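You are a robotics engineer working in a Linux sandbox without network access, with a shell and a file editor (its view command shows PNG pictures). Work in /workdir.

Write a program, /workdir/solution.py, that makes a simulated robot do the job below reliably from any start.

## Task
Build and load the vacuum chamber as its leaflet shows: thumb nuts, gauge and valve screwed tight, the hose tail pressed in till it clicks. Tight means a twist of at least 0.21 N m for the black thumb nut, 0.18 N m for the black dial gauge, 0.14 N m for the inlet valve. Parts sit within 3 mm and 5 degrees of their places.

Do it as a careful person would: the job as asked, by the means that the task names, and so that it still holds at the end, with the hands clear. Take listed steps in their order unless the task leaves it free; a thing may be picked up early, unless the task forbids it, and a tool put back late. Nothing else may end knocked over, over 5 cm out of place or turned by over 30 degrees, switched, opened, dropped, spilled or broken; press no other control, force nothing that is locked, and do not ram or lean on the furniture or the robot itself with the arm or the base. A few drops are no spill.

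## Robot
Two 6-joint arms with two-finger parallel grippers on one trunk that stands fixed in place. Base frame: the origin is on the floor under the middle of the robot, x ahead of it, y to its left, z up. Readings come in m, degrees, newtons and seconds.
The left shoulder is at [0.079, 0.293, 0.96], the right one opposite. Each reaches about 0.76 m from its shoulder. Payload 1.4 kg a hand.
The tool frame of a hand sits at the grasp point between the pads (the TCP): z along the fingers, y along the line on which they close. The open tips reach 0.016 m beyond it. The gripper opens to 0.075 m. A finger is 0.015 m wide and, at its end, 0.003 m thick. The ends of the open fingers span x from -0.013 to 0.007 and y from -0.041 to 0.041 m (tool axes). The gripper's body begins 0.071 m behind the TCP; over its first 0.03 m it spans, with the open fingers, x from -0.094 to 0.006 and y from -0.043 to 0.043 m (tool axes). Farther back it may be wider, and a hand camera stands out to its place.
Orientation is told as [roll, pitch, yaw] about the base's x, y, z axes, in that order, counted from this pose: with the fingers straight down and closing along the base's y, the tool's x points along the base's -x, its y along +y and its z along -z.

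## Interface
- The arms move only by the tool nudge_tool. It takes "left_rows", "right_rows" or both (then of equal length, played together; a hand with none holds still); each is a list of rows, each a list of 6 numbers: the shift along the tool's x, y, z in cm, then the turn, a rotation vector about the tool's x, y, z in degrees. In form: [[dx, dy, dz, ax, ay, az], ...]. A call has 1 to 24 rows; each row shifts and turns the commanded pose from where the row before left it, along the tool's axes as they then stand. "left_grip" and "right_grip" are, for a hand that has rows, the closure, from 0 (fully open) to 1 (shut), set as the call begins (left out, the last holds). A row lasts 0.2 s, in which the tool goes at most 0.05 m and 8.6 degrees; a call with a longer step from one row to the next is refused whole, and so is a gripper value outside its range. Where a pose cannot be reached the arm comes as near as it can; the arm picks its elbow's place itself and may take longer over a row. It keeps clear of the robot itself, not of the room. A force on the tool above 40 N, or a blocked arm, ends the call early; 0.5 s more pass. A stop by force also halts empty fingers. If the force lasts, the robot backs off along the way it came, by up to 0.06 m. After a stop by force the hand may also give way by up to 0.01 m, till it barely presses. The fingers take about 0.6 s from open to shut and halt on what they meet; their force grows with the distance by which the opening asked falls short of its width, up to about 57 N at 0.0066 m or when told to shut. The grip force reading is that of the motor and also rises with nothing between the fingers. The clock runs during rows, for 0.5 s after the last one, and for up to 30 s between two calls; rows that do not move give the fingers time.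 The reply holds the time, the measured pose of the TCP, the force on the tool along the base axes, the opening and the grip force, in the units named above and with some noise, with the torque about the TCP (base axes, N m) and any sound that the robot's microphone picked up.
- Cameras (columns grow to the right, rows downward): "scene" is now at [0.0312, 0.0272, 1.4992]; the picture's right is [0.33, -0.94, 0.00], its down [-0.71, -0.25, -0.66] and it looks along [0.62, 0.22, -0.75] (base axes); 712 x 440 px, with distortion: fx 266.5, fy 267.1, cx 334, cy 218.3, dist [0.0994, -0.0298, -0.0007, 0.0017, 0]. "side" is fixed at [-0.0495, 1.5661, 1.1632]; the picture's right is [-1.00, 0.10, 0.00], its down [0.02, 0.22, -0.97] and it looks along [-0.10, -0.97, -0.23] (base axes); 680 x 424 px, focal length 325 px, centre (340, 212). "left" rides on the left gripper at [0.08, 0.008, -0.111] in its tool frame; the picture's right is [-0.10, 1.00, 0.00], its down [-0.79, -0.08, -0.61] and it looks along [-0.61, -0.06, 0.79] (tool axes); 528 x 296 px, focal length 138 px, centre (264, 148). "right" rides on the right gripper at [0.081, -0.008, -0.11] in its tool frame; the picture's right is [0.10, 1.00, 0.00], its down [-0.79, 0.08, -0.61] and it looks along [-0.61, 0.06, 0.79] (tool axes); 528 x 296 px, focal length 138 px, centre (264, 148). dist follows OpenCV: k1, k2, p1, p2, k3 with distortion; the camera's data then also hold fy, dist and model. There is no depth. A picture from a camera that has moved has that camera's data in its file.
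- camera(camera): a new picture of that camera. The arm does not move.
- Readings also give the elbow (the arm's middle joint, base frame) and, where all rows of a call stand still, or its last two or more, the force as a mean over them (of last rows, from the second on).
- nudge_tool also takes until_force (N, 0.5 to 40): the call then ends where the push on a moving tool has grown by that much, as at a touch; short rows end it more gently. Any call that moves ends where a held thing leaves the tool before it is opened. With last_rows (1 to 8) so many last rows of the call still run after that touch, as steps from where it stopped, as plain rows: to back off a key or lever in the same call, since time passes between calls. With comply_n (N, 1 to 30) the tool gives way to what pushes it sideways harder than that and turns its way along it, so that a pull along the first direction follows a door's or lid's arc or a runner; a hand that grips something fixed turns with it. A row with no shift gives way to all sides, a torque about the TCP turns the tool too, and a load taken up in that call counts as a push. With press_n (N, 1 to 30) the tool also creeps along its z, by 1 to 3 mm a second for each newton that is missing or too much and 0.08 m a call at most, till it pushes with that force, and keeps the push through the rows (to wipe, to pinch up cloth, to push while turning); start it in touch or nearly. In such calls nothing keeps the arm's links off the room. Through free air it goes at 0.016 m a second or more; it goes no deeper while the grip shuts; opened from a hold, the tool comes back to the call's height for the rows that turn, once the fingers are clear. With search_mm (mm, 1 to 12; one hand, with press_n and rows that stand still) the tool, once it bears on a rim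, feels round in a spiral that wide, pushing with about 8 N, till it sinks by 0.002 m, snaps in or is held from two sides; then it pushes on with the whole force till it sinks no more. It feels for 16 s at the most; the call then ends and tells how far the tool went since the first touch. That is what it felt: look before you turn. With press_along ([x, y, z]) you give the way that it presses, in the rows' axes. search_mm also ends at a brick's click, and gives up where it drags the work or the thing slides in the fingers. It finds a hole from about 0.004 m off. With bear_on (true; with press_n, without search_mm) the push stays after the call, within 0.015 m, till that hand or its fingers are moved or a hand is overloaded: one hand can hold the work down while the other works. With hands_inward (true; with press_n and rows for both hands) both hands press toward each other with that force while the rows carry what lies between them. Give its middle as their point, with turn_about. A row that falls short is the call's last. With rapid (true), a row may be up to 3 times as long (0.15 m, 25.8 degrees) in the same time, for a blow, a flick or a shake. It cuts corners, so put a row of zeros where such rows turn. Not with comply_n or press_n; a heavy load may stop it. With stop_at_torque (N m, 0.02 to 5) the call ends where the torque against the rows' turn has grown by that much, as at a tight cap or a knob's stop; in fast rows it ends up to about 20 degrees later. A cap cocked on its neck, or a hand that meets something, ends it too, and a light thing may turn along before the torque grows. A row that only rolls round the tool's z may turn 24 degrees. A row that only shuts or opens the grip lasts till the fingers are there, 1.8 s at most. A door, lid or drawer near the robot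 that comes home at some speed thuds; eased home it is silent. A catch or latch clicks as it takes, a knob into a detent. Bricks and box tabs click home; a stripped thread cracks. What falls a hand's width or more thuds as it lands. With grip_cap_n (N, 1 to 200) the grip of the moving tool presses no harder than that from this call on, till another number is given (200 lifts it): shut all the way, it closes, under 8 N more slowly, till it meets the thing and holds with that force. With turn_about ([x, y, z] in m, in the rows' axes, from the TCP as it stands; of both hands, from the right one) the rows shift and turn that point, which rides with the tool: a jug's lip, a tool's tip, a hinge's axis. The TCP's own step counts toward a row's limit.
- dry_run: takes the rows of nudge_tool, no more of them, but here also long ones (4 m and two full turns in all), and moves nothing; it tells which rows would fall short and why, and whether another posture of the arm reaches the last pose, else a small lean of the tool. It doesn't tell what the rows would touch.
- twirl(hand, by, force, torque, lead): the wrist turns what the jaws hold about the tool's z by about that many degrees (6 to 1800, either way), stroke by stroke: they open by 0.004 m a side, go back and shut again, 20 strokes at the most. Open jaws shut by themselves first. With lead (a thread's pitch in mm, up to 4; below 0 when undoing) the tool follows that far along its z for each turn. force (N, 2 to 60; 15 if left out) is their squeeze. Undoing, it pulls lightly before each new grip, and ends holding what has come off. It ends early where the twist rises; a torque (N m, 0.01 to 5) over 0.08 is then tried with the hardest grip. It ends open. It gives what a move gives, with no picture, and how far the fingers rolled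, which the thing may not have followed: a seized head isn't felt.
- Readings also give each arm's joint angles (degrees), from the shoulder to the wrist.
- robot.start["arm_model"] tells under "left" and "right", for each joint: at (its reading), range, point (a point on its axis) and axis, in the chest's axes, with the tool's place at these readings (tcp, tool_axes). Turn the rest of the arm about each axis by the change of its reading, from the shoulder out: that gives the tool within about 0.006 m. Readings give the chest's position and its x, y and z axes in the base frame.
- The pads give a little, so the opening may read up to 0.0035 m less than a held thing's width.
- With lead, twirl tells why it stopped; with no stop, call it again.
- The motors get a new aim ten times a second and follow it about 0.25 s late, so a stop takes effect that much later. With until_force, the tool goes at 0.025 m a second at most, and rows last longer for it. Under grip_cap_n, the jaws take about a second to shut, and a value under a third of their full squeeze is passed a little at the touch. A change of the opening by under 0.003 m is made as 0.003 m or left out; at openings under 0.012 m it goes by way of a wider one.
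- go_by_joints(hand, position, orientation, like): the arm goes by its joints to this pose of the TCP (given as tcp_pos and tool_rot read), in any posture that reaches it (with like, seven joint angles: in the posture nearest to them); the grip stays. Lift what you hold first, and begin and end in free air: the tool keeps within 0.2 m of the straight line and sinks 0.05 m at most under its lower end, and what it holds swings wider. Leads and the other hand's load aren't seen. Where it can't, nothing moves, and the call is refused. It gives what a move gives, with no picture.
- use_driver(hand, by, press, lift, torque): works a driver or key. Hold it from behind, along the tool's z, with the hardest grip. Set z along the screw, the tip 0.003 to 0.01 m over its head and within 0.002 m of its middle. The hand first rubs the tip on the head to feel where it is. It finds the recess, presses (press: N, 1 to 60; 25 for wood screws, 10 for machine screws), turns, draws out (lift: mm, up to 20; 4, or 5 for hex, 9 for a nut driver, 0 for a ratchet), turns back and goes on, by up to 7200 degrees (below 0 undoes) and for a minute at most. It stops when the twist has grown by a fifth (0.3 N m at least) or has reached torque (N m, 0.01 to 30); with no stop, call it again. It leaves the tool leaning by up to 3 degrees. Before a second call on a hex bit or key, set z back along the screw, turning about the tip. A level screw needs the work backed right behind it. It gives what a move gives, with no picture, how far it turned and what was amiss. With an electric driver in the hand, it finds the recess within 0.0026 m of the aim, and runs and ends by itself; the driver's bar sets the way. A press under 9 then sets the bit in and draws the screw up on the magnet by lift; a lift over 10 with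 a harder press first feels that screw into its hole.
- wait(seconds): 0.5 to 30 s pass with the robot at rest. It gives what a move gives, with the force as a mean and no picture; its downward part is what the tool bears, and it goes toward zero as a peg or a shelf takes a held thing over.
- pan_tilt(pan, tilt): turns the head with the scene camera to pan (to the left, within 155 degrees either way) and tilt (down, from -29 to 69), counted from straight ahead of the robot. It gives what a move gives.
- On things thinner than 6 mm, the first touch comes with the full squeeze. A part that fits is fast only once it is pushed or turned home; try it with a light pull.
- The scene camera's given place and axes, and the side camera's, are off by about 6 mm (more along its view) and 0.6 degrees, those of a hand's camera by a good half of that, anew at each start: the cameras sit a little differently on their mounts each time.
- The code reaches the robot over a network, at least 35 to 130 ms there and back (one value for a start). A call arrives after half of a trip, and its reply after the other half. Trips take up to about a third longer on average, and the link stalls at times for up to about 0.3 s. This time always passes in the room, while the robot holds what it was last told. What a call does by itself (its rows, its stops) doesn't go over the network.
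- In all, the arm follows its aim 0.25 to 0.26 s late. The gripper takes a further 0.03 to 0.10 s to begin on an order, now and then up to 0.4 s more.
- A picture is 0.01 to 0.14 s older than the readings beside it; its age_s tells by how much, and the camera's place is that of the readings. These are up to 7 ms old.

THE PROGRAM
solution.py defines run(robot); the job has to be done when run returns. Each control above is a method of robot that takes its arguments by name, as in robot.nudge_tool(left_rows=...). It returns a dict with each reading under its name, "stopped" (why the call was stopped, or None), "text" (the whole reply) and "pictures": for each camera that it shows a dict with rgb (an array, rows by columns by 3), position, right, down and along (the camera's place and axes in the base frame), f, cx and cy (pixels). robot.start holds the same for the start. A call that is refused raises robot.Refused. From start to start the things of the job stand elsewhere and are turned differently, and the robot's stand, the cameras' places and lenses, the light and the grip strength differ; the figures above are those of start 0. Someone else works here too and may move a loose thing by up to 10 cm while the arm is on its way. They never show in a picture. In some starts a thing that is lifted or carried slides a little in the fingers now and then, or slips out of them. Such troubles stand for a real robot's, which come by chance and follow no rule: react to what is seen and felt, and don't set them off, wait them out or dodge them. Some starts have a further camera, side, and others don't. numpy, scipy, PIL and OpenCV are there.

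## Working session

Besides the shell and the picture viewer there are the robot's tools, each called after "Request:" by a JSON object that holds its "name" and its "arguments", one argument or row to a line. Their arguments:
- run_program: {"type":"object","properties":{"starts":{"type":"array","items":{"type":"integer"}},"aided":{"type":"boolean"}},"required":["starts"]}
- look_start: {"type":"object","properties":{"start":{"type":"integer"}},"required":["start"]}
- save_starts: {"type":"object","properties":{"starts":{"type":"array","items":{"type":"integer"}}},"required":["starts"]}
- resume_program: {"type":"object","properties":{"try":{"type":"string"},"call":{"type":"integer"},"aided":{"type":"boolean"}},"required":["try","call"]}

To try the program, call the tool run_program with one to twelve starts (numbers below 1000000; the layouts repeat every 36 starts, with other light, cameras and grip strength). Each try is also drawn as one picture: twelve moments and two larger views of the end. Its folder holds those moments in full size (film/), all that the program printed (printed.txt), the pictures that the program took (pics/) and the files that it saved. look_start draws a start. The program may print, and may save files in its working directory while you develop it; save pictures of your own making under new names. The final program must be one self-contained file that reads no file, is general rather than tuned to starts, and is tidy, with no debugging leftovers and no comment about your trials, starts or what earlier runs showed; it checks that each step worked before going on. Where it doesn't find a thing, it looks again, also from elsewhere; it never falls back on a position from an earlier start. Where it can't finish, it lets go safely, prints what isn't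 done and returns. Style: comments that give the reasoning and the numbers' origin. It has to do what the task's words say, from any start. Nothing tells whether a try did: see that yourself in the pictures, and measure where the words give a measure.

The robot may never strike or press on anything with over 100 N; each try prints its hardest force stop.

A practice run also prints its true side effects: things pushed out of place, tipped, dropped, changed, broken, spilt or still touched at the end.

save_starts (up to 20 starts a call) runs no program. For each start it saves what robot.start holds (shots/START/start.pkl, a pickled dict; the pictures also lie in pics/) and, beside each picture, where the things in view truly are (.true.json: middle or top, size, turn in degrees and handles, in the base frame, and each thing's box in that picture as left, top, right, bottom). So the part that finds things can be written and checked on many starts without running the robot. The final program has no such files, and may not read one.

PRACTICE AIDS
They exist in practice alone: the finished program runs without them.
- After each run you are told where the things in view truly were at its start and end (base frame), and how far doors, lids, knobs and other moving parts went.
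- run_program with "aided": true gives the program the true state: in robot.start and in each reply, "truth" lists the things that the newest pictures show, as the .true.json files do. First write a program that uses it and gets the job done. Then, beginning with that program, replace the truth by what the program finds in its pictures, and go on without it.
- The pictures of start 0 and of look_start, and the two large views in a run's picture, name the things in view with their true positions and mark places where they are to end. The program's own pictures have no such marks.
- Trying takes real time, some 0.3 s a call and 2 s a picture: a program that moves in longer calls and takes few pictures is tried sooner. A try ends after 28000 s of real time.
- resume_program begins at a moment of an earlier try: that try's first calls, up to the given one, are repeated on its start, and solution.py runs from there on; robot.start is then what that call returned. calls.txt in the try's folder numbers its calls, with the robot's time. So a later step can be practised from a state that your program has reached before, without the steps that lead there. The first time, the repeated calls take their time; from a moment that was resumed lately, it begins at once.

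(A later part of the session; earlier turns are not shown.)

```bash
cd /workdir && cat src/m_screwing.py src/n_job.py dev/t9.py
```

```text
# ---------------------------------------------------------------------------
# Screwing. With the fingers upright the arms hardly reach the lid, so the hand stays
# leaned and circles the screw's axis, stroke by stroke.
# ---------------------------------------------------------------------------

TURNS = np.arange(-270, 271, 5) * DEG  # of the hand about a screw, counted from facing away from the shoulder


class Thread:
    """How a kind of part is screwed: the twist that makes it tight (N m), pitch and way from where the thread
    takes it to its seat (mm), its pinch, the opening to swing back with (mm), the squeeze to turn with (N),
    and the turn after which its faces repeat (degrees; 0 for round)."""

    def __init__(self, tight, pitch, way, pinch, opening, squeeze, faces=0):
        self.tight, self.pinch, self.squeeze, self.faces = tight, pinch, squeeze, faces * DEG
        self.pitch, self.way, self.opening = pitch * MM, way * MM, opening * MM


THREADS = {"nut": Thread(0.21, 1.25, 7.3, (30, 4, 15), 46, 12),
           "valve": Thread(0.14, 1.3, 5, (19, 32, 43.7), 36, 14),
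           "gauge": Thread(0.18, 1.3, 5, (22, 36, 52), 74, 20, 90)}
BEAR_DOWN = [np.r_[-1.5 * EZ, 0, 0, 0]] * 2


class Crank:
    """One arm's grip on an upright screw, and the range of turns that it can hold it at."""

    def __init__(self, arm, at, grip, space, opening):
        self.arm, self.grip, self.at, self.lead = arm, grip, at.copy(), np.zeros(3)
        out = at[:2] - arm.chain.root[:2]
        angles = np.arctan2(out[1], out[0]) + TURNS - yaw_of(grip.T @ pose(FINGERS_DOWN))
        q = np.stack([self.joints(angles), self.joints(angles, LIFT * EZ)])
        able = arm.room(q).min(0) > 5 * DEG
        able[able] = space.clearance(q[0, able], opening) > 2 * MM
        runs = [list(run) for good, run in itertools.groupby(range(len(angles)), lambda k: able[k]) if good]
        run = max(runs, key=lambda run: len(run) - 0.01 * abs(TURNS[run].mean()), default=[0])
        self.low, self.high = angles[run[0]], angles[run[-1]]
        self.span = self.high - self.low

    def joints(self, angles, shift=0.0):
        poses = np.tile(np.eye(4), (len(angles), 1, 1))
        poses[:, :3, :3], poses[:, :3, 3] = about(2, np.asarray(angles)), self.at + shift
        return self.arm.chain.solve(poses @ self.grip.T)

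    @property
    def angle(self):
        middle = (self.low + self.high) / 2
        return middle + wrapped(yaw_of(self.arm.tool @ inverse(self.grip.T)) - middle)

    @property
    def point(self):
        return inverse(self.grip.T)[:3, 3]

    @property
    def off_axis(self):
        return apply(self.arm.tool, self.point) - self.at

    def swing(self, to, shift, step=7.5 * DEG, **options):
        """Circle the axis to an angle, `step` a row, and end `shift` from it."""
        count = int(abs(to - self.angle) / step) + 3
        speed = np.minimum(np.minimum(np.arange(count) + 1, count - np.arange(count)), 2.0)
        share = np.cumsum(speed) / speed.sum()
        path = self.joints(self.angle + share * (to - self.angle), self.off_axis + np.outer(share, shift - self.off_axis))
        if np.isnan(path).any():
            raise Failed(f"out of the {self.arm.side} arm's reach")
        self.arm.follow(path, at=self.point, **options)

    def swing_back(self, to):
        """With open fingers. Each swing ends off the axis by much the same, so the next one is led by that."""
        self.swing(to, self.lead, wait=2)
        self.lead = np.clip(self.lead - 0.6 * self.off_axis, -5 * MM, 5 * MM)


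class Screwing(Arranging):
    def best_crank(self, thing):
        thread, things = THREADS[thing.kind], self.standing([thing])
        cranks = [Crank(arm, thing.T[:3, 3], Grip((0, 0), 90 * DEG, lean, *thread.pinch), Space(arm, things), thread.opening)
                  for arm in self.arms for lean in LEANS[1:]]
        crank = max(cranks, key=lambda crank: min(crank.span, 200 * DEG) - abs(crank.grip.lean - 20 * DEG))
        if crank.span < max(thread.faces, 25 * DEG):
            raise Failed(f"neither hand can turn the {thing.kind}")
        return crank

    def start_angle(self, crank, thing):
        """The farthest back that the fingers can take a screw."""
        faces = THREADS[thing.kind].faces
        return crank.high - ((crank.high - yaw_of(thing.T)) % faces if faces else 0)

    def take_up(self, thing):
        """Bring the open fingers of the better hand round a screw."""
        crank, thread = self.best_crank(thing), THREADS[thing.kind]
        arm, angles = crank.arm, np.linspace(crank.low, crank.high, 7)
        note("CRANK", thing.kind, arm.side, crank.span / DEG, crank.grip.lean / DEG)  #dev
        self.make_room(arm, np.vstack([crank.joints(angles), crank.joints(angles, LIFT * EZ)]))
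        arm.set_opening(thread.opening)
        self.go(arm, crank.joints([self.start_angle(crank, thing)], LIFT * EZ)[0])
        view = self.look(arm)
        correction = self.anchored(view)
        fit = self.fit([view], thing, (0.5, 0.5, 2, 0.5, 0.5, 5))
        note("  screw", (fit.T[:3, 3] - thing.T[:3, 3]) * 1000, turn_vector(fit.T @ inverse(thing.T)) / DEG, fit.match, fit.seen)  #dev
        if fit.match < 0.25:
            raise Failed(f"the {thing.kind} is not on its thread")
        thing.T = flat(*thing.T[:3, 3], yaw_of(fit.T))
        crank.at = apply(inverse(correction), thing.T[:3, 3])
        crank.swing(self.start_angle(crank, thing), np.zeros(3))
        return crank

    def leave(self, crank, thing):
        crank.arm.rest()
        crank.arm.grip(THREADS[thing.kind].opening)
        crank.arm.rise(LIFT)

    def turn_by(self, crank, thing, angle, squeeze=None, **options):
        """Turn a screw in, after closing on it with `squeeze`; returns the twist read at the end."""
        start, sink = crank.angle, THREADS[thing.kind].pitch * angle / (2 * np.pi)
        sink = min(sink, thing.T[2, 3] - thing.seat_height)
        if squeeze:
            crank.arm.set_opening(0)
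            options.update(wait=6, grip_cap_n=squeeze)
        try:
            crank.swing(start - angle, crank.off_axis * [1, 1, 0] - sink * EZ, push=BEAR_DOWN, **options)
        finally:
            thing.T = lifted(thing.T, -sink) @ flat(yaw=crank.angle - start)
            crank.at[2] -= sink
        if crank.arm.opening < crank.grip.width - 5 * MM:
            raise Failed(f"the fingers are not on the {thing.kind}")
        return crank.arm.reading("moment")[2]

    def wind_back(self, crank, thing):
        crank.arm.rest()
        crank.arm.set_opening(THREADS[thing.kind].opening)
        crank.swing_back(self.start_angle(crank, thing))


# ---------------------------------------------------------------------------
# The job, in the leaflet's order.
# ---------------------------------------------------------------------------

class Job(Screwing):
    def rod(self, at):
        return Thing("rod", self.one("base").T @ pose(at=np.r_[at, ROD_TOP] * MM))

    def port(self, kind):
        return Thing("port", self.one("lid").T @ pose(at=np.r_[PORTS[kind], 16] * MM))

    def loose(self, kind):
        return next(thing for thing in self.all(kind) if not thing.fitted)

    def seats(self):
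        """Each part's kind and seat. A seat is made when its turn has come, on what has been built by then."""
        base = self.one("base")
        yield "black gasket", Seat(base, (0, 0, FLOOR), entry=13.6, rise=160, play=2, drop=15.5)
        yield "cradle", Seat(base, (0, 0, FLOOR), entry=8, rise=40, play=1, lever=35)
        cradle = self.one("cradle")
        for x in sorted(POCKETS, key=lambda x: -reach_to(self.arms[1], apply(cradle.T, x * MM * EX))):
            yield "blank", Seat(cradle, (x, 0, 4), entry=16, rise=100, play=0.55, lever=10)
        yield "sinker", Seat(base, (0, 0, 90.8), entry=6, rise=30, play=1, lever=30)
        yield "tube", Seat(base, (0, 0, 16.8), entry=9.5, rise=155, play=2.2)
        yield "red gasket", Seat(self.one("tube"), (0, 0, 104), entry=6, rise=50, play=1)
        yield "lid", Seat(base, (0, 0, 131), entry=29, rise=45, play=0.5, lever=74)
        for at in RODS:
            yield "washer", Seat(self.rod(at), (0, 0, -23), entry=23, rise=45, play=0.45, drop=4.5)
        for at in RODS:
            yield "nut", Seat(self.rod(at), (0, 0, -21), entry=21, rise=45, play=0.45, drop=11)
        for kind in PORTS:
            yield "ring", Seat(self.port(kind), (0, 0, -1.3), entry=3.3, rise=30, play=1, drop=3.3)
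        for kind, height in (("valve", 2.7), ("gauge", 2.1)):
            yield kind, Seat(self.port(kind), (0, 0, height), entry=11, rise=35, play=0.5, drop=5.5)
        yield "tail", Seat(self.one("valve"), (0, 0, 43.7), entry=12, rise=35, play=0.5, drop=5)

    def persist(self, thing, action, attempts=4):
        """Do something with a part; after a mishap, put things right and try again."""
        for left in reversed(range(attempts)):
            try:
                return action()
            except Failed as failure:
                note("FAILED", failure)  #dev
                if not left:
                    raise
                self.recover(thing)

    def recover(self, thing):
        for arm in self.arms:
            if arm.held and arm.opening > max(1 * MM, arm.grasp.width - 5 * MM):
                arm.rest()
                arm.rise(0.04)
                return self.put_down(arm, nearest_turn(next(self.free_spots(thing, [arm], [])), arm.tool @ arm.in_hand, 0))
            arm.held = None
            arm.rest()
            arm.grip(max(arm.opening + 8 * MM, 20 * MM))
        self.locate(thing)

    def loading_cost(self, site):
        """How tight it would be between the rods, for the cradle and the blanks, with the base at a site."""
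        trial, cost = copy.copy(self), 0
        trial.things = [Thing("base", pose(self.one("base").T[:3, :3], site))]
        for kind, seat in itertools.islice(trial.seats(), 1, 5):
            part = Thing(kind, seat.target.T @ seat.at)
            arm = min(self.arms, key=lambda arm: reach_to(arm, self.one(kind).T[:3, 3]))
            cost += min(best_plan([arm], part, [trial.in_seat(part, seat)]).cost, 8)
            trial.things.append(part)
        return cost / 2

    def bring_base_near(self):
        base = self.one("base")
        site = min(itertools.islice(self.sites(), 12), key=lambda site: site[0] + self.loading_cost(site[1]))[1]
        note("SITE", site)  #dev
        for _ in range(3):
            self.clear_way(site)
            if norm(site - base.T[:3, 3]) > 15 * MM:
                self.drag_base(site)
        self.measure_base()

    def install(self, thing, seat):
        plan = best_plan(self.arms, thing, [self.on_table(thing), self.in_seat(thing, seat)])
        if not plan.arm or plan.grip.cost > 4:
            self.set_aside(thing, onward=[self.in_seat(thing, seat)])
            plan = best_plan(self.arms, thing, [self.on_table(thing), self.in_seat(thing, seat)])
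        if not plan.arm:
            raise Failed(f"no way to bring the {thing.kind} to its place")
        self.put_in(self.fetch(plan, thing, seat), thing, seat)
def tr(c,*kinds):
    return ' '.join(f"{t['name'].split()[-1]}@{t['centre'][:2]} z{t['foot_top_z'][0]} y{t['yaw']:.0f} t{t['tilt']}" for t in c.link.readings.get('truth',[]) if any(k in t['name'] for k in kinds))
def run_down(c,t,total):
    crank=c.take_up(t); done=0; M=[]
    while done<total*DEG:
        a0=crank.angle; mz=c.turn_by(crank,t,min(a0-crank.low,total*DEG-done+5*DEG,160*DEG),THREADS[t.kind].squeeze); done+=a0-crank.angle; M.append(mz)
        note('   stroke',done/DEG,'Mz',mz,'off',crank.off_axis*1000,'open',crank.arm.opening*1000)
        if done<total*DEG: c.wind_back(crank,t); note('     back off',crank.off_axis*1000)
    t.free=float(np.median(M)); t.turned=done; c.leave(crank,t)
def steps(c,t,rise,strokes,step=40,squeeze=None,**o):
    crank=c.take_up(t); hit=False; t.turned=getattr(t,'turned',0)
    for k in range(strokes):
        sq=squeeze or THREADS[t.kind].squeeze
        while crank.angle-crank.low>15*DEG and not hit:
            a0=crank.angle; want=min(step*DEG,a0-crank.low)
            try: mz=c.turn_by(crank,t,want,sq,**o)
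            except Failed as e:
                note('   stop',e); mz=crank.arm.reading('moment')[2]; hit=True
            sq=None; t.turned+=a0-crank.angle
            note('   step',t.kind,t.turned/DEG,'lag',(want-a0+crank.angle)/DEG,'M',crank.arm.reading('moment'),'F',crank.arm.reading('contact_force'),'off',crank.off_axis*1000,'open',crank.arm.opening*1000)
            hit=hit or abs(mz)>rise
        if hit or k==strokes-1: break
        c.wind_back(crank,t)
    c.leave(crank,t); v=[c.look(a) for a in (crank.arm,c.other(crank.arm))]
    for w in v: c.anchored(w)
    f=c.fit(v,t,(1,1,3,1,1,8)); note('  AFTER',t.kind,hit,'over seat',(f.T[2,3]-t.seat_height)*1000,'yaw',wrapped(yaw_of(f.T)-yaw_of(c.one('base').T))/DEG,wrapped(yaw_of(f.T)-yaw_of(t.T))/DEG,f.match,tr(c,'lid','nut'))
    return hit
def press(c,t,seat):
    plan=best_plan(c.arms,t,[c.on_table(t),c.in_seat(t,seat)]); arm=c.fetch(plan,t,seat); goal=c.set_in(arm,seat); last=np.zeros(6); p=arm.in_hand[:3,3]
    for f in (2,5,9,13,17,21,25,29,33):
        w=np.r_[-f*EZ,0,0,0]; now=arm.tool@arm.in_hand
        to=shifted(arm.tool,np.r_[np.clip(goal[:2,3]-now[:2,3],-MM,MM),-0.5*MM])
        arm.follow(arm.line(to,count=4)[1:],push=[last,w],at=p); last=w; text=c.link.readings['text']
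        note('   press',f,((arm.tool@arm.in_hand)[:3,3]-goal[:3,3])*1000,turn_vector(arm.tool@arm.in_hand@inverse(goal))/DEG,arm.reading('contact_force'),arm.opening*1000)
        if 'click' in text: break
    arm.follow([arm.q]*2,push=[last,0*last],at=p)
    c.let_go(arm,seat.target.T@seat.at,.03,seat.side_room); t.fitted=True
def attempt(f,*a,**k):
    try: return f(*a,**k)
    except Failed as e: note('GAVE UP',e)
def _t(robot):
    c=Job(robot); c.survey(); checkpoint(c,'survey'); base=c.one('base')
    c.persist(base,c.bring_base_near,2); checkpoint(c,'base'); note(tr(c,'base'))
    def safe():
        for a in c.arms:
            if a.closure>.99 or a.held: a.held=None; a.rest(); a.grip(a.opening+.012); a.rise(.04)
    for kind,seat in c.seats():
        t=c.loose(kind)
        try:
            if kind=='tail': press(c,t,seat)
            elif kind in PAINT: c.persist(t,lambda:c.install(t,seat),3)
            else: c.install(t,seat)
        except Failed as e:
            note('GAVE UP',kind,e); safe(); t.T=seat.target.T@seat.at; t.fitted=True; t.on_tray=False; t.lost=True
            if kind in('tube','lid'): return
        if kind in THREADS and not getattr(t,'lost',0):
            t.seat_height=t.T[2,3]; t.T=lifted(t.T,THREADS[kind].way)
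            if kind=='nut': attempt(run_down,c,t,1750)
            elif kind=='valve': attempt(steps,c,t,.23,16,80)
            else: attempt(steps,c,t,.27,20,60,stop_at_torque=.25)
            safe(); checkpoint(c,'screwed '+kind)
        if kind=='nut' and all(n.fitted for n in c.all('nut')):
            for rise,strokes in((.13,2),(.13,2),(.3,2),(.3,2)):
                for n in c.all('nut'):
                    if not getattr(n,'lost',0) and getattr(n,'hit',0)<rise*1.0001-(rise<.2)*.01:
                        if attempt(steps,c,n,rise,strokes): n.hit=rise
                        safe()
            checkpoint(c,'nuts tight')
    c.look_over(); checkpoint(c,'end')
run=guarded(_t)
```

```bash
cd /workdir && cat src/b_shapes.py src/c_vision.py src/f_parts.py
```

```text
# ---------------------------------------------------------------------------
# Solids. A part is a list of them; they give its edges for the cameras, tell
# what they hide, and how far a point is from them. Sizes are given in mm.
# `tone` is the change of colour from outside an outline to inside it, as
# (brightness, red - green, blue - brightness); None where it has no fixed sign.
# ---------------------------------------------------------------------------

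def spaced(length, pitch=2 * MM, least=2):
    count = max(least, int(round(length / pitch)))
    return (np.arange(count) + 0.5) / count


def edge(points, along, face_a, face_b, eye):
    """Samples of an edge between two faces: place, way, inward way, faces seen."""
    seen = sum((np.sum(n * (eye - points), -1) > 0).astype(int) for n in (face_a, face_b))
    wide = lambda v: np.broadcast_to(v, points.shape)
    return np.column_stack([points, wide(along), wide(-(face_a + face_b)), seen])


class Solid:
    def __init__(self, z, at=(0, 0), frame=None, edges="tbs", tone=None, clear=False, weight=1.0):
        self.low, self.high = z[0] * MM, z[1] * MM
        self.frame = pose(at=(at[0] * MM, at[1] * MM, 0)) if frame is None else frame
        self.local = inverse(self.frame)
        self.wanted, self.tone, self.clear, self.weight = edges, tone, clear, weight

    def moved(self, T):
        twin = copy.copy(self)
        twin.frame, twin.local = T @ self.frame, inverse(T @ self.frame)
        return twin

    def curves(self, eye):
        """The wanted edges: t(op), b(ottom), s(ides); T and B are those of a hole."""
        for c in self.edges(apply(self.local, eye)):
            R = self.frame[:3, :3].T
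            yield np.column_stack([apply(self.frame, c[:, :3]), c[:, 3:6] @ R, c[:, 6:9] @ R, c[:, 9]])

    def hides(self, points, eye):
        p = apply(self.local, points)
        way = apply(self.local, eye) - p
        length = norm(way)
        way = way / length[:, None]
        rise = np.where(np.abs(way[:, 2]) < 1e-9, 1e-9, way[:, 2])
        a, b = (self.low + 2e-5 - p[:, 2]) / rise, (self.high - 2e-5 - p[:, 2]) / rise
        near, far = np.maximum(np.minimum(a, b), 0), np.minimum(np.maximum(a, b), length)
        return self.chord(p[:, :2], way[:, :2], near, far) > 0.2 * MM

    def distance(self, points):
        p = apply(self.local, points)
        side = self.sideways(p[..., :2])
        ends = np.maximum(self.low - p[..., 2], p[..., 2] - self.high)
        return np.hypot(np.maximum(side, 0), np.maximum(ends, 0)) + np.minimum(np.maximum(side, ends), 0)


class Round(Solid):
    def __init__(self, radius, z, hole=0.0, **more):
        super().__init__(z, **more)
        self.radius, self.hole = radius * MM, hole * MM

    def edges(self, eye):
        rims = (("t", self.radius, self.high, 1, 1), ("b", self.radius, self.low, 1, -1),
                ("T", self.hole, self.high, -1, 1), ("B", self.hole, self.low, -1, -1))
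        for key, radius, z, outward, upward in rims:
            if key in self.wanted:
                a = 2 * np.pi * spaced(2 * np.pi * np.sqrt(radius * 6 * MM), 1.2 * MM)
                out = np.column_stack([np.cos(a), np.sin(a), 0 * a])
                yield edge(radius * out + z * EZ, np.cross(EZ, out), outward * out, upward * EZ, eye)
        if "s" in self.wanted:
            z = self.low + spaced(self.high - self.low) * (self.high - self.low)
            for side in (1, -1):
                a = np.arctan2(eye[1], eye[0]) + side * np.arccos(min(1, self.radius / norm(eye[:2])))
                out = np.array([np.cos(a), np.sin(a), 0])
                line = edge(self.radius * out + np.outer(z, EZ), EZ, out, out, eye)
                line[:, 9] = 1
                yield line

    def chord(self, p, way, near, far):
        a, b, c = np.sum(way * way, 1) + 1e-12, np.sum(p * way, 1), np.sum(p * p, 1)

        def within(radius):
            half = np.sqrt(np.maximum(b * b - a * (c - radius ** 2), 0))
            return np.maximum(np.minimum(far, (half - b) / a) - np.maximum(near, (-half - b) / a), 0)
        return within(self.radius - 2e-5) - (within(self.hole + 2e-5) if self.hole else 0)

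    def sideways(self, p):
        r = norm(p)
        return np.maximum(r - self.radius, self.hole - r) if self.hole else r - self.radius

    def footprint(self):
        a = 2 * np.pi * spaced(2 * np.pi * self.radius, 12 * MM, 8)
        return self.radius * np.column_stack([np.cos(a), np.sin(a)])


class Glass(Round):
    """A clear tube. Each wall that the eye looks through adds to its tint: those steps are its edges."""

    def edges(self, eye):
        a = 2 * np.pi * spaced(1, 1 / 120)
        out = np.column_stack([np.cos(a), np.sin(a), 0 * a])
        near = out @ eye > self.radius
        for z, upward in ((self.high, 1), (self.low, -1)):
            radius = np.where(near == (upward * (eye[2] - z) > 0), self.hole, self.radius)
            yield np.column_stack([radius[:, None] * out + z * EZ, np.cross(EZ, out), 0 * out - upward * EZ, 1 + 0 * a])
        yield from super().edges(eye)


class Prism(Solid):
    """A convex polygon, corners counterclockwise, drawn out along z."""

    def __init__(self, corners, z, **more):
        super().__init__(z, **more)
        self.corners = np.array(corners, float) * MM
        self.sides = np.roll(self.corners, -1, 0) - self.corners
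        self.normals = unit(self.sides[:, ::-1] * [1, -1])
        self.offsets = np.sum(self.normals * self.corners, 1)

    def edges(self, eye):
        faces = np.column_stack([self.normals, 0 * self.offsets])
        for k, (corner, side) in enumerate(zip(self.corners, self.sides)):
            line = np.r_[corner, 0] + np.outer(spaced(norm(side), least=1), np.r_[side, 0])
            for key, z, upward in (("t", self.high, EZ), ("b", self.low, -EZ)):
                if key in self.wanted:
                    yield edge(line + z * EZ, unit(np.r_[side, 0]), faces[k], upward, eye)
            if "s" in self.wanted:
                z = self.low + spaced(self.high - self.low) * (self.high - self.low)
                yield edge(np.r_[corner, 0] + np.outer(z, EZ), EZ, faces[k], faces[k - 1], eye)

    def chord(self, p, way, near, far):
        rate = way @ self.normals.T
        rate = np.where(np.abs(rate) < 1e-9, 1e-9, rate)
        t = (self.offsets - 2e-5 - p @ self.normals.T) / rate
        return (np.minimum(np.where(rate > 0, t, 9).min(1), far)
                - np.maximum(np.where(rate < 0, t, -9).max(1), near))

    def sideways(self, p):
        return (p @ self.normals.T - self.offsets).max(-1)

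    def footprint(self):
        return np.vstack([c + np.outer(spaced(norm(s), 12 * MM, 1) - spaced(norm(s), 12 * MM, 1)[0], s)
                          for c, s in zip(self.corners, self.sides)])


def box(x, y, z, **more):
    return Prism([(x[0], y[0]), (x[1], y[0]), (x[1], y[1]), (x[0], y[1])], z, **more)


def hexagon(radius, z, start=0.0, **more):
    a = start + np.arange(6) * np.pi / 3
    return Prism(radius * np.column_stack([np.cos(a), np.sin(a)]), z, **more)


class Wire:
    """A bare outline that hides nothing; `inward` points to the part's side of it."""
    clear, weight = True, 1.0

    def __init__(self, corners, inward, tone):
        self.corners, self.inward, self.tone = np.array(corners, float) * MM, np.array(inward, float), tone

    def curves(self, eye):
        for a, b in zip(self.corners, self.corners[1:]):
            line = a + np.outer(spaced(1, 0.125), b - a)
            yield np.column_stack([line, np.tile(np.r_[unit(b - a), self.inward, 1], (len(line), 1))])


# ---------------------------------------------------------------------------
# Pictures, and fitting a part's edges to them
# ---------------------------------------------------------------------------

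def sample(image, pixels):
    shape = pixels.shape[:-1]
    u, v = pixels.reshape(shape[0], -1, 2).astype(np.float32).transpose(2, 0, 1)
    out = cv2.remap(image, u, v, cv2.INTER_CUBIC, borderMode=cv2.BORDER_REPLICATE)
    return out.reshape(shape + image.shape[2:])


class View:
    """One picture as a pinhole camera at the pose T (x right, y down, z ahead)."""

    def __init__(self, picture):
        self.f = picture["f"]
        self.middle = np.array([picture["cx"], picture["cy"]]) - 0.5  # counted from pixel centres
        self.K = np.array([[self.f, 0, self.middle[0]], [0, self.f, self.middle[1]], [0, 0, 1]])
        self.rgb = np.ascontiguousarray(picture["rgb"])
        self.free = np.ones(self.rgb.shape[:2], np.uint8)  # 0 where the robot is in the way
        if "dist" in picture:
            lens = self.K.copy()
            lens[1, 1] = picture.get("fy", self.f)
            maps = cv2.initUndistortRectifyMap(lens, np.array(picture["dist"], float), None, self.K,
                                               self.free.shape[::-1], cv2.CV_32FC1)
            self.rgb = cv2.remap(self.rgb, *maps, cv2.INTER_CUBIC)
            self.free = cv2.erode(cv2.remap(self.free, *maps, cv2.INTER_NEAREST), np.ones((5, 5)))
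        axes = np.array([picture["right"], picture["down"], picture["along"]]).T
        self.T = pose(Rotation.from_matrix(axes).as_matrix(), picture["position"])
        self.arm = self.shares = None
        self.hands = []  # other hands that stood in the picture, as (solids, pose)
        self.balance(np.ones(3))

    def balance(self, gains):
        self.balanced = rgb = self.rgb.astype(np.float32) * np.asarray(gains, np.float32)
        light = rgb.mean(2)
        self.colour = cv2.GaussianBlur(np.dstack([light, rgb[..., 0] - rgb[..., 1], rgb[..., 2] - light]),
                                       (0, 0), 0.5)
        self.du, self.dv = (cv2.Scharr(self.colour, -1, *d) / 32 for d in ((1, 0), (0, 1)))

    def pixels(self, points):
        """Pixels of points in the camera's axes; those behind it land far outside."""
        ahead = points[..., 2:] > 0.01
        return np.where(ahead, points[..., :2] / np.maximum(points[..., 2:], 0.01) * self.f + self.middle, -99)

    def project(self, points):
        return self.pixels(apply(inverse(self.T), points))

    def rays(self, pixels):
        flat_rays = np.concatenate([(pixels - self.middle) / self.f, np.ones(pixels.shape[:-1] + (1,))], -1)
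        return unit(flat_rays @ self.T[:3, :3].T)

    def usable(self, pixels):
        rows, columns = self.free.shape
        u, v = np.moveaxis(np.round(pixels).astype(int), -1, 0)
        inside = (u > 1) & (u < columns - 2) & (v > 1) & (v < rows - 2)
        return inside & (self.free[np.clip(v, 0, rows - 1), np.clip(u, 0, columns - 1)] > 0)

    def cover(self, points, margin=2):
        """Mark the convex hull of these points (camera axes) as not usable."""
        points = points[points[:, 2] > 0.011]
        if len(points) > 2:
            hull = cv2.convexHull(np.round(np.clip(self.pixels(points), -3000, 3000)).astype(np.int32))
            cv2.fillConvexPoly(self.free, hull, 0)
            cv2.polylines(self.free, [hull], True, 0, 2 * margin)


class Outline:
    """The edges of solids at the pose T that a view can see, as short samples."""

    def __init__(self, view, solids, T, others=(), masked=True):
        self.view, self.to_camera = view, inverse(view.T) @ T
        eye = inverse(self.to_camera)[:3, 3]
        curves = [(s, c) for s in solids for c in s.curves(eye)]
        per_curve = lambda values: np.repeat(np.array(values, float), [len(c) for _, c in curves], 0)
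        data = np.vstack([c for _, c in curves])
        points, along, inward, faces = data[:, :3], data[:, 3:6], data[:, 6:9], data[:, 9]
        pixels = self.pixels(points)
        shown = (faces > 0) | (per_curve([s.clear for s, _ in curves]) > 0)
        for solid in solids:
            if not solid.clear:
                shown[shown] = ~solid.hides(points[shown], eye)
        self.whole = max(shown.sum(), 1)
        shown &= view.usable(pixels) if masked else pixels[:, 0] > 0
        for other_solids, other_T in [*others, *view.hands]:
            relative = inverse(other_T) @ T
            there, other_eye = apply(relative, points), apply(relative, eye)
            for solid in other_solids:
                if not solid.clear and shown.any():
                    shown[shown] = ~solid.hides(there[shown], other_eye)
        # A crease close beside an outline would only be drawn to that stronger edge.
        crease = faces == 2
        if (shown & crease).any() and (shown & ~crease).any():
            gap = cKDTree(pixels[shown & ~crease]).query(pixels[shown & crease])[0]
            shown[shown & crease] = gap > 2.5
        step = self.pixels(points + 1e-4 * along) - pixels
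        normals = unit(step[:, ::-1] * [1, -1])
        normals[np.sum(normals * (self.pixels(points + 1e-4 * inward) - pixels), 1) < 0] *= -1
        tones = per_curve([(0, 0, 0) if s.tone is None else s.tone for s, _ in curves])
        tones[crease] = 0
        # Samples closer than a pixel and a half share their evidence.
        weights = per_curve([s.weight for s, _ in curves]) * np.where(crease, 0.5, 1)
        weights *= np.clip(norm(step) * 1e4 * 1.5 * MM, 0.1, 1.5) / 1.5
        self.all_points, self.shown = points, shown
        self.points, self.at, self.normals = points[shown], pixels[shown], normals[shown]
        self.tones, self.weights = tones[shown], weights[shown]
        self.curve = per_curve(range(len(curves)))[shown]

    def pixels(self, points):
        return self.view.pixels(apply(self.to_camera, points))

    def strength(self, gradient):
        """Edge strength from colour gradients (sample, position, channel)."""
        signed = np.einsum("npc,nc->np", gradient, self.tones)
        return np.where(self.tones.any(1)[:, None], signed, norm(gradient))

    def measure(self, reach):
        """Offset in pixels to the picture's edge along each normal, and its clarity."""
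        offsets = np.arange(-reach - 0.5, reach + 0.75, 0.25)
        at = self.at[:, None] + offsets[:, None] * self.normals[:, None]
        own = (sample(self.view.du, at) * self.normals[:, None, :1]
               + sample(self.view.dv, at) * self.normals[:, None, 1:])
        # Pooling along the curve lifts faint edges over the grain and the wood's streaks.
        pooled, count = own.copy(), np.ones(len(own))
        for k in (1, 2):
            near = (self.curve[k:] == self.curve[:-k]) & (norm(self.at[k:] - self.at[:-k]) < 8)
            pooled[k:] += own[:-k] * near[:, None, None]
            pooled[:-k] += own[k:] * near[:, None, None]
            count[k:] += near
            count[:-k] += near
        strength = np.maximum(self.strength(pooled / count[:, None, None]), 0)
        inner = strength[:, 1:-1]
        peaks = (inner >= strength[:, :-2]) & (inner > strength[:, 2:])
        merit = peaks * np.sqrt(inner) * np.exp(-(offsets[1:-1] / reach) ** 2)
        best, rows = merit.argmax(1) + 1, np.arange(len(merit))
        before, peak, after = (strength[rows, best + k] for k in (-1, 0, 1))
        offset = offsets[best] + 0.125 * (before - after) / np.minimum(before - 2 * peak + after, -1e-6)
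        clarity = np.clip((peak - 1.5) / 6, 0, 1) * (merit.max(1) > 0)  # the grain gives about 1.5
        return np.where(clarity > 0, offset, 0), clarity

    def jacobian(self):
        """Pixels along the normals per shift and turn of the part, in its own axes."""
        p = apply(self.to_camera, self.points)
        slope = np.column_stack([self.normals, -np.sum(self.normals * p[:, :2], 1) / p[:, 2]])
        slope = (slope * self.view.f / p[:, 2:]) @ self.to_camera[:3, :3]
        return np.column_stack([slope, np.cross(self.points, slope)])

    def evidence(self, at):
        """How well edges run through the samples if they lay at these pixels (sample, trial, 2)."""
        rows, columns = self.view.free.shape
        u, v = np.moveaxis(np.round(at).astype(int), -1, 0)
        u, v = np.clip(u, 0, columns - 1), np.clip(v, 0, rows - 1)
        du, dv, n = self.view.du[v, u], self.view.dv[v, u], self.normals[:, None]
        across = self.strength(du * n[..., :1] + dv * n[..., 1:])
        merit = np.clip(across - 0.5 * np.abs(self.strength(du * n[..., 1:] - dv * n[..., :1])), 0, 8)
        return self.weights @ merit / self.weights.sum()

    def best_shift(self, radius):
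        """The shift in whole pixels that puts the outline on the most edges."""
        steps = np.arange(-radius, radius + 1)
        shifts = np.stack(np.meshgrid(steps, steps), -1).reshape(-1, 2)
        merit = self.evidence(self.at[:, None] + shifts) * (1 - 0.1 * (norm(shifts) / radius) ** 2)
        return shifts[merit.argmax()], merit.max()

    def best_slide(self, T, radius):
        """The same for a level shift of the part, which stands at T, by up to `radius`."""
        pixel = norm(apply(self.to_camera, self.points.mean(0))) / self.view.f
        steps = np.linspace(-radius, radius, 2 * int(min(radius / pixel, 25)) + 3)
        shifts = np.stack(np.meshgrid(steps, steps, 0), -1).reshape(-1, 3)
        merit = self.evidence(self.pixels(self.points[:, None] + shifts @ T[:3, :3]))
        merit *= 1 - 0.1 * (norm(shifts) / radius) ** 2
        return shifts[merit.argmax()], merit.max()


class Fit:
    """A part's pose from its edges in some views, held toward a prior.

    `spread` is the prior's standard deviation of shift (mm) and turn (degrees) in the
    part's axes, or its covariance. `match` is the share of the visible edges that were
    found where the pose puts them, and `seen` the share of the part in the best view.
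    """

    def __init__(self, views, solids, T, spread, others=(), reaches=(4, 3, 2, 1.5, 1.5), start=None,
                 masked=True):
        spread = np.array(spread, float)
        covariance = spread if spread.ndim == 2 else np.diag((spread * np.repeat([MM, DEG], 3)) ** 2)
        prior = np.linalg.inv(covariance)
        self.T, self.match, self.seen, self.information = T if start is None else start, 0.0, 0.0, prior
        for reach in reaches:
            outlines = [Outline(view, solids, self.T, others, masked) for view in views]
            outlines = [o for o in outlines if len(o.at) > 5]
            if not outlines:
                self.match = self.seen = 0.0
                return
            offset, clarity = np.hstack([o.measure(reach) for o in outlines])
            J, weights = np.vstack([o.jacobian() for o in outlines]), np.hstack([o.weights for o in outlines])
            back = inverse(self.T) @ T
            pull, step = prior @ np.r_[back[:3, 3], turn_vector(back)], np.zeros(6)
            for _ in range(6):
                miss = offset - J @ step
                # Neighbouring samples share their errors, so each counts as 0.7 px, not 0.3.
                w = weights * clarity / (1 + (miss / (0.4 * reach)) ** 2) ** 2 / 0.7 ** 2
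                self.information = J.T @ (J * w[:, None]) + prior
                step = np.linalg.solve(self.information, J.T @ (w * offset) + pull)
            self.T = self.T @ nudged(step)
            self.match = weights @ (clarity * (np.abs(miss) < 0.7)) / weights.sum()
            self.seen = max(len(o.at) / o.whole for o in outlines)


# ---------------------------------------------------------------------------
# The parts. Sizes (mm) were measured from close-up pictures. A part's origin is the
# middle of the face it stands on; the base's label and the gauge's dial face its -y.
# ---------------------------------------------------------------------------

TABLE = 0.74
LIGHT, BLUE, RED = (0.87, -0.35, 0.35), (-0.4, -0.5, 0.8), (-0.3, 0.95, 0)
STEEL_ON_BLUE, STEEL_ON_WOOD, BRASS = (0.94, 0.2, -0.3), (0, -0.7, 0.7), (0, 0.5, -0.85)
HAZE = (-0.3, -3, 1.5)  # the tube's tint is faint, so it counts threefold
FLOOR, ROD_TOP = 12.8, 160
RODS = [(0, 74), (-56.7, -47.6), (56.7, -47.6)]
POCKETS = (-24, 0, 24)
PORTS = {"gauge": (-32, 0), "valve": (32, 0)}


def mark(radius, z, **more):
    """A circle drawn on a face: the mouth of a hole."""
    return Round(radius, (z - 0.1, z), edges="t", clear=True, **more)


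def base_solids():
    solids = [Round(88, (0, FLOOR), tone=BLUE),
              Round(46.25, (FLOOR, 26.3), hole=43.65, edges="tT", tone=STEEL_ON_BLUE),
              box((-30.2, 30.2), (-76, -70.1), (FLOOR, 12.9), edges="t", tone=STEEL_ON_BLUE)]
    for side in (1, -1):
        solids.append(box((-30, 30), (-1.6, 1.6), (FLOOR, 20.7), at=(0, 17.75 * side), edges="t", tone=STEEL_ON_BLUE))
        solids.append(box((-1.7, 1.7), (-8, 8), (FLOOR, 20.7), at=(40.3 * side, 0), edges="t", tone=STEEL_ON_BLUE))
    for at in RODS:
        solids += [hexagon(7.6, (FLOOR, 18.4), at=at, edges="t", tone=STEEL_ON_BLUE),
                   Round(3.9, (18.4, 132), at=at, edges="s"), Round(3.9, (132, ROD_TOP), at=at, edges="ts")]
    return solids


def lid_solids():
    a = np.arange(72) * 5 * DEG
    circle = np.column_stack([np.cos(a), np.sin(a)])
    rim = np.vstack([63 * circle] + [14.1 * circle[::3] + at for at in RODS])
    solids = [Prism(rim[ConvexHull(rim).vertices], (0, 6), edges="t", tone=STEEL_ON_WOOD)]
    solids += [mark(4.6, 6, at=at, tone=DARK) for at in RODS]
    for at in PORTS.values():
        solids += [Round(18.3, (6, 6.5), at=at, edges="t", tone=BRASS), hexagon(15, (6.5, 16), at=at, edges=""),
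                   mark(7, 14.7, at=at, tone=DARK)]
    return solids


def cradle_walls():
    return ([box((-37.5, 37.5), (-2, 2), (0, 20), at=(0, 13 * side)) for side in (1, -1)]
            + [box((-1.2, 1.2), (-15, 15), (0, 20), at=(x, 0)) for x in (-36.3, -12, 12, 36.3)]
            + [box((-37.5, 37.5), (-15, 15), (0, 4))])


def gauge_solids():
    dial = pose(turn(90 * DEG * EX), (0, 0, 42 * MM))
    return [Round(26, (-11, 11), frame=dial), box((-6.7, 6.7), (-6.7, 6.7), (3, 17), edges="s"),
            Round(9.8, (0, 3), edges="bs"), Round(6.4, (-12, 0), edges="bs")]


def valve_solids():
    return [hexagon(11.5, (0, 8), edges="bs"), Round(11, (8, 30), edges="s"), Round(9.5, (30, 43.7), edges="ts"),
            mark(5, 43.7, tone=DARK), box((-16.5, 16.5), (-20, -15.2), (13, 23), tone=RED),
            Round(6.4, (-12, 0), edges="bs")]


TRAY_TOP = 18
PEGS = [(55.7 * k, 0) for k in range(-2, 3)]
TRAY_PLACES = [("washer", (*at, 26)) for at in PEGS[:3]] + [("ring", (*at, 26)) for at in PEGS[3:]] + [
    ("gauge", (-105.4, 65.5, TRAY_TOP)), ("valve", (-47.8, 65.5, TRAY_TOP)), ("tail", (-4, 65.5, TRAY_TOP))] + [
    ("blank", (37.1 + 44.5 * k, 65.5, 5)) for k in range(3)]

# kind: (solids as the cameras see them, how many times it repeats in a full turn; 0 for round)
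SHAPES = {
    "base": (base_solids(), 1),
    "black gasket": ([Round(59.8, (0, 4), hole=48.5, edges="tbTB", tone=DARK)], 0),
    "cradle": ([box((-37.5, 37.5), (-15, 15), (0, 20), tone=LIGHT)] + [
        box((-10.2, 10.2), (-10.5, 10.5), (19.9, 20), at=(x, 0), edges="t", tone=DARK, clear=True) for x in POCKETS], 2),
    "blank": ([box((-10, 10), (-10, 10), (0, 80))], 4),
    "sinker": ([box((-38.8, 38.8), (-14.8, 14.8), (0, 12), edges="ts"), Round(6.5, (12, 24), edges="ts")], 2),
    "tube": ([Glass(54, (0, 110), hole=48.8, edges="s", tone=HAZE, clear=True)], 0),
    "red gasket": ([Round(59.8, (0, 10), hole=46.8, edges="tbT", tone=RED)], 0),
    "lid": (lid_solids(), 1),
    "washer": ([Round(11, (0, 2), edges=""), mark(11, 2.1), mark(4.45, 2.1)], 0),
    "nut": ([Round(14.8, (5.9, 15.4), tone=DARK), Round(8, (0, 5.9), edges=""), mark(4, 15.4, tone=DARK)], 0),
    "ring": ([Round(10, (0, 3), hole=6.8, edges="tbT", tone=BLUE)], 0),
    "gauge": (gauge_solids(), 1),
    "valve": (valve_solids(), 1),
    "tail": ([Round(7, (0, 9)), Round(4, (9, 33), edges="ts"), Round(4.4, (-12, 0), edges="bs")], 0),
    "rod": ([Round(3.9, (-12, 0), edges="s"), mark(3.9, 0.05)], 0),  # its free end
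    "port": ([Round(13, (-9.5, -1.3), edges=""), mark(7, -1.25, tone=DARK)], 0),  # its top
    "tray": ([box((-141, 147), (-26, 93.4), (0, TRAY_TOP), edges="tb")], 1),
}
BODIES = {  # where what a finger meets differs from what a camera sees
    "cradle": cradle_walls(),
    "tube": SHAPES["tube"][0],
    "battens": [Round(70, (0, 8))],  # under the black gasket; a fingertip may rest on them
    "clutter": [box((190, 600), (-60, 130), (0, 45)), box((170, 600), (130, 400), (0, 100))],  # right of the tray
    "tray": SHAPES["tray"][0] + [Round(5.5, (TRAY_TOP, 26), at=at) for at in PEGS],
}


class Thing:
    """A part or an obstacle, at the pose T."""

    def __init__(self, kind, T, body=None):
        self.kind, self.T = kind, T
        self.solids, self.symmetry = SHAPES.get(kind, ([], 1))
        self.body = body or BODIES.get(kind) or [s for s in self.solids if not s.clear]
        self.corners = np.vstack([apply(s.frame, np.column_stack([ring, np.full(len(ring), z)]))
                                  for s in self.body for ring in [s.footprint()]
                                  for z in np.linspace(s.low, s.high, int((s.high - s.low) / 0.03) + 2)])
        self.bounds = self.corners.min(0), self.corners.max(0)
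        self.fitted = self.on_tray = False  # built into the chamber; still in its place on the tray

    def distance(self, points, far):
        """Distance of points from the thing; any over `far` may be given as too small, but not under it."""
        p = apply(inverse(self.T), points)
        distance = norm(np.maximum(np.maximum(self.bounds[0] - p, p - self.bounds[1]), 0))
        near = distance < far
        if near.any():
            distance[near] = np.min([s.distance(p[near]) for s in self.body], 0)
        return distance

    def shadow_distance(self, points):
        """Distance of points from the thing as seen from above; negative inside its outline."""
        hull = ConvexHull(apply(self.T, self.corners)[:, :2]).equations
        return (points[..., :2] @ hull[:, :2].T + hull[:, 2]).max(-1)

    def yaws(self, step=10 * DEG):
        """The turns about its own axis that leave it looking the same."""
        return np.arange(0, 2 * np.pi - 1e-6, 2 * np.pi / self.symmetry if self.symmetry else step)


def tray_parts(tray):
    parts = [Thing(kind, tray.T @ pose(at=np.array(at) * MM)) for kind, at in TRAY_PLACES]
    for part in parts:
        part.on_tray = True
    return parts
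```

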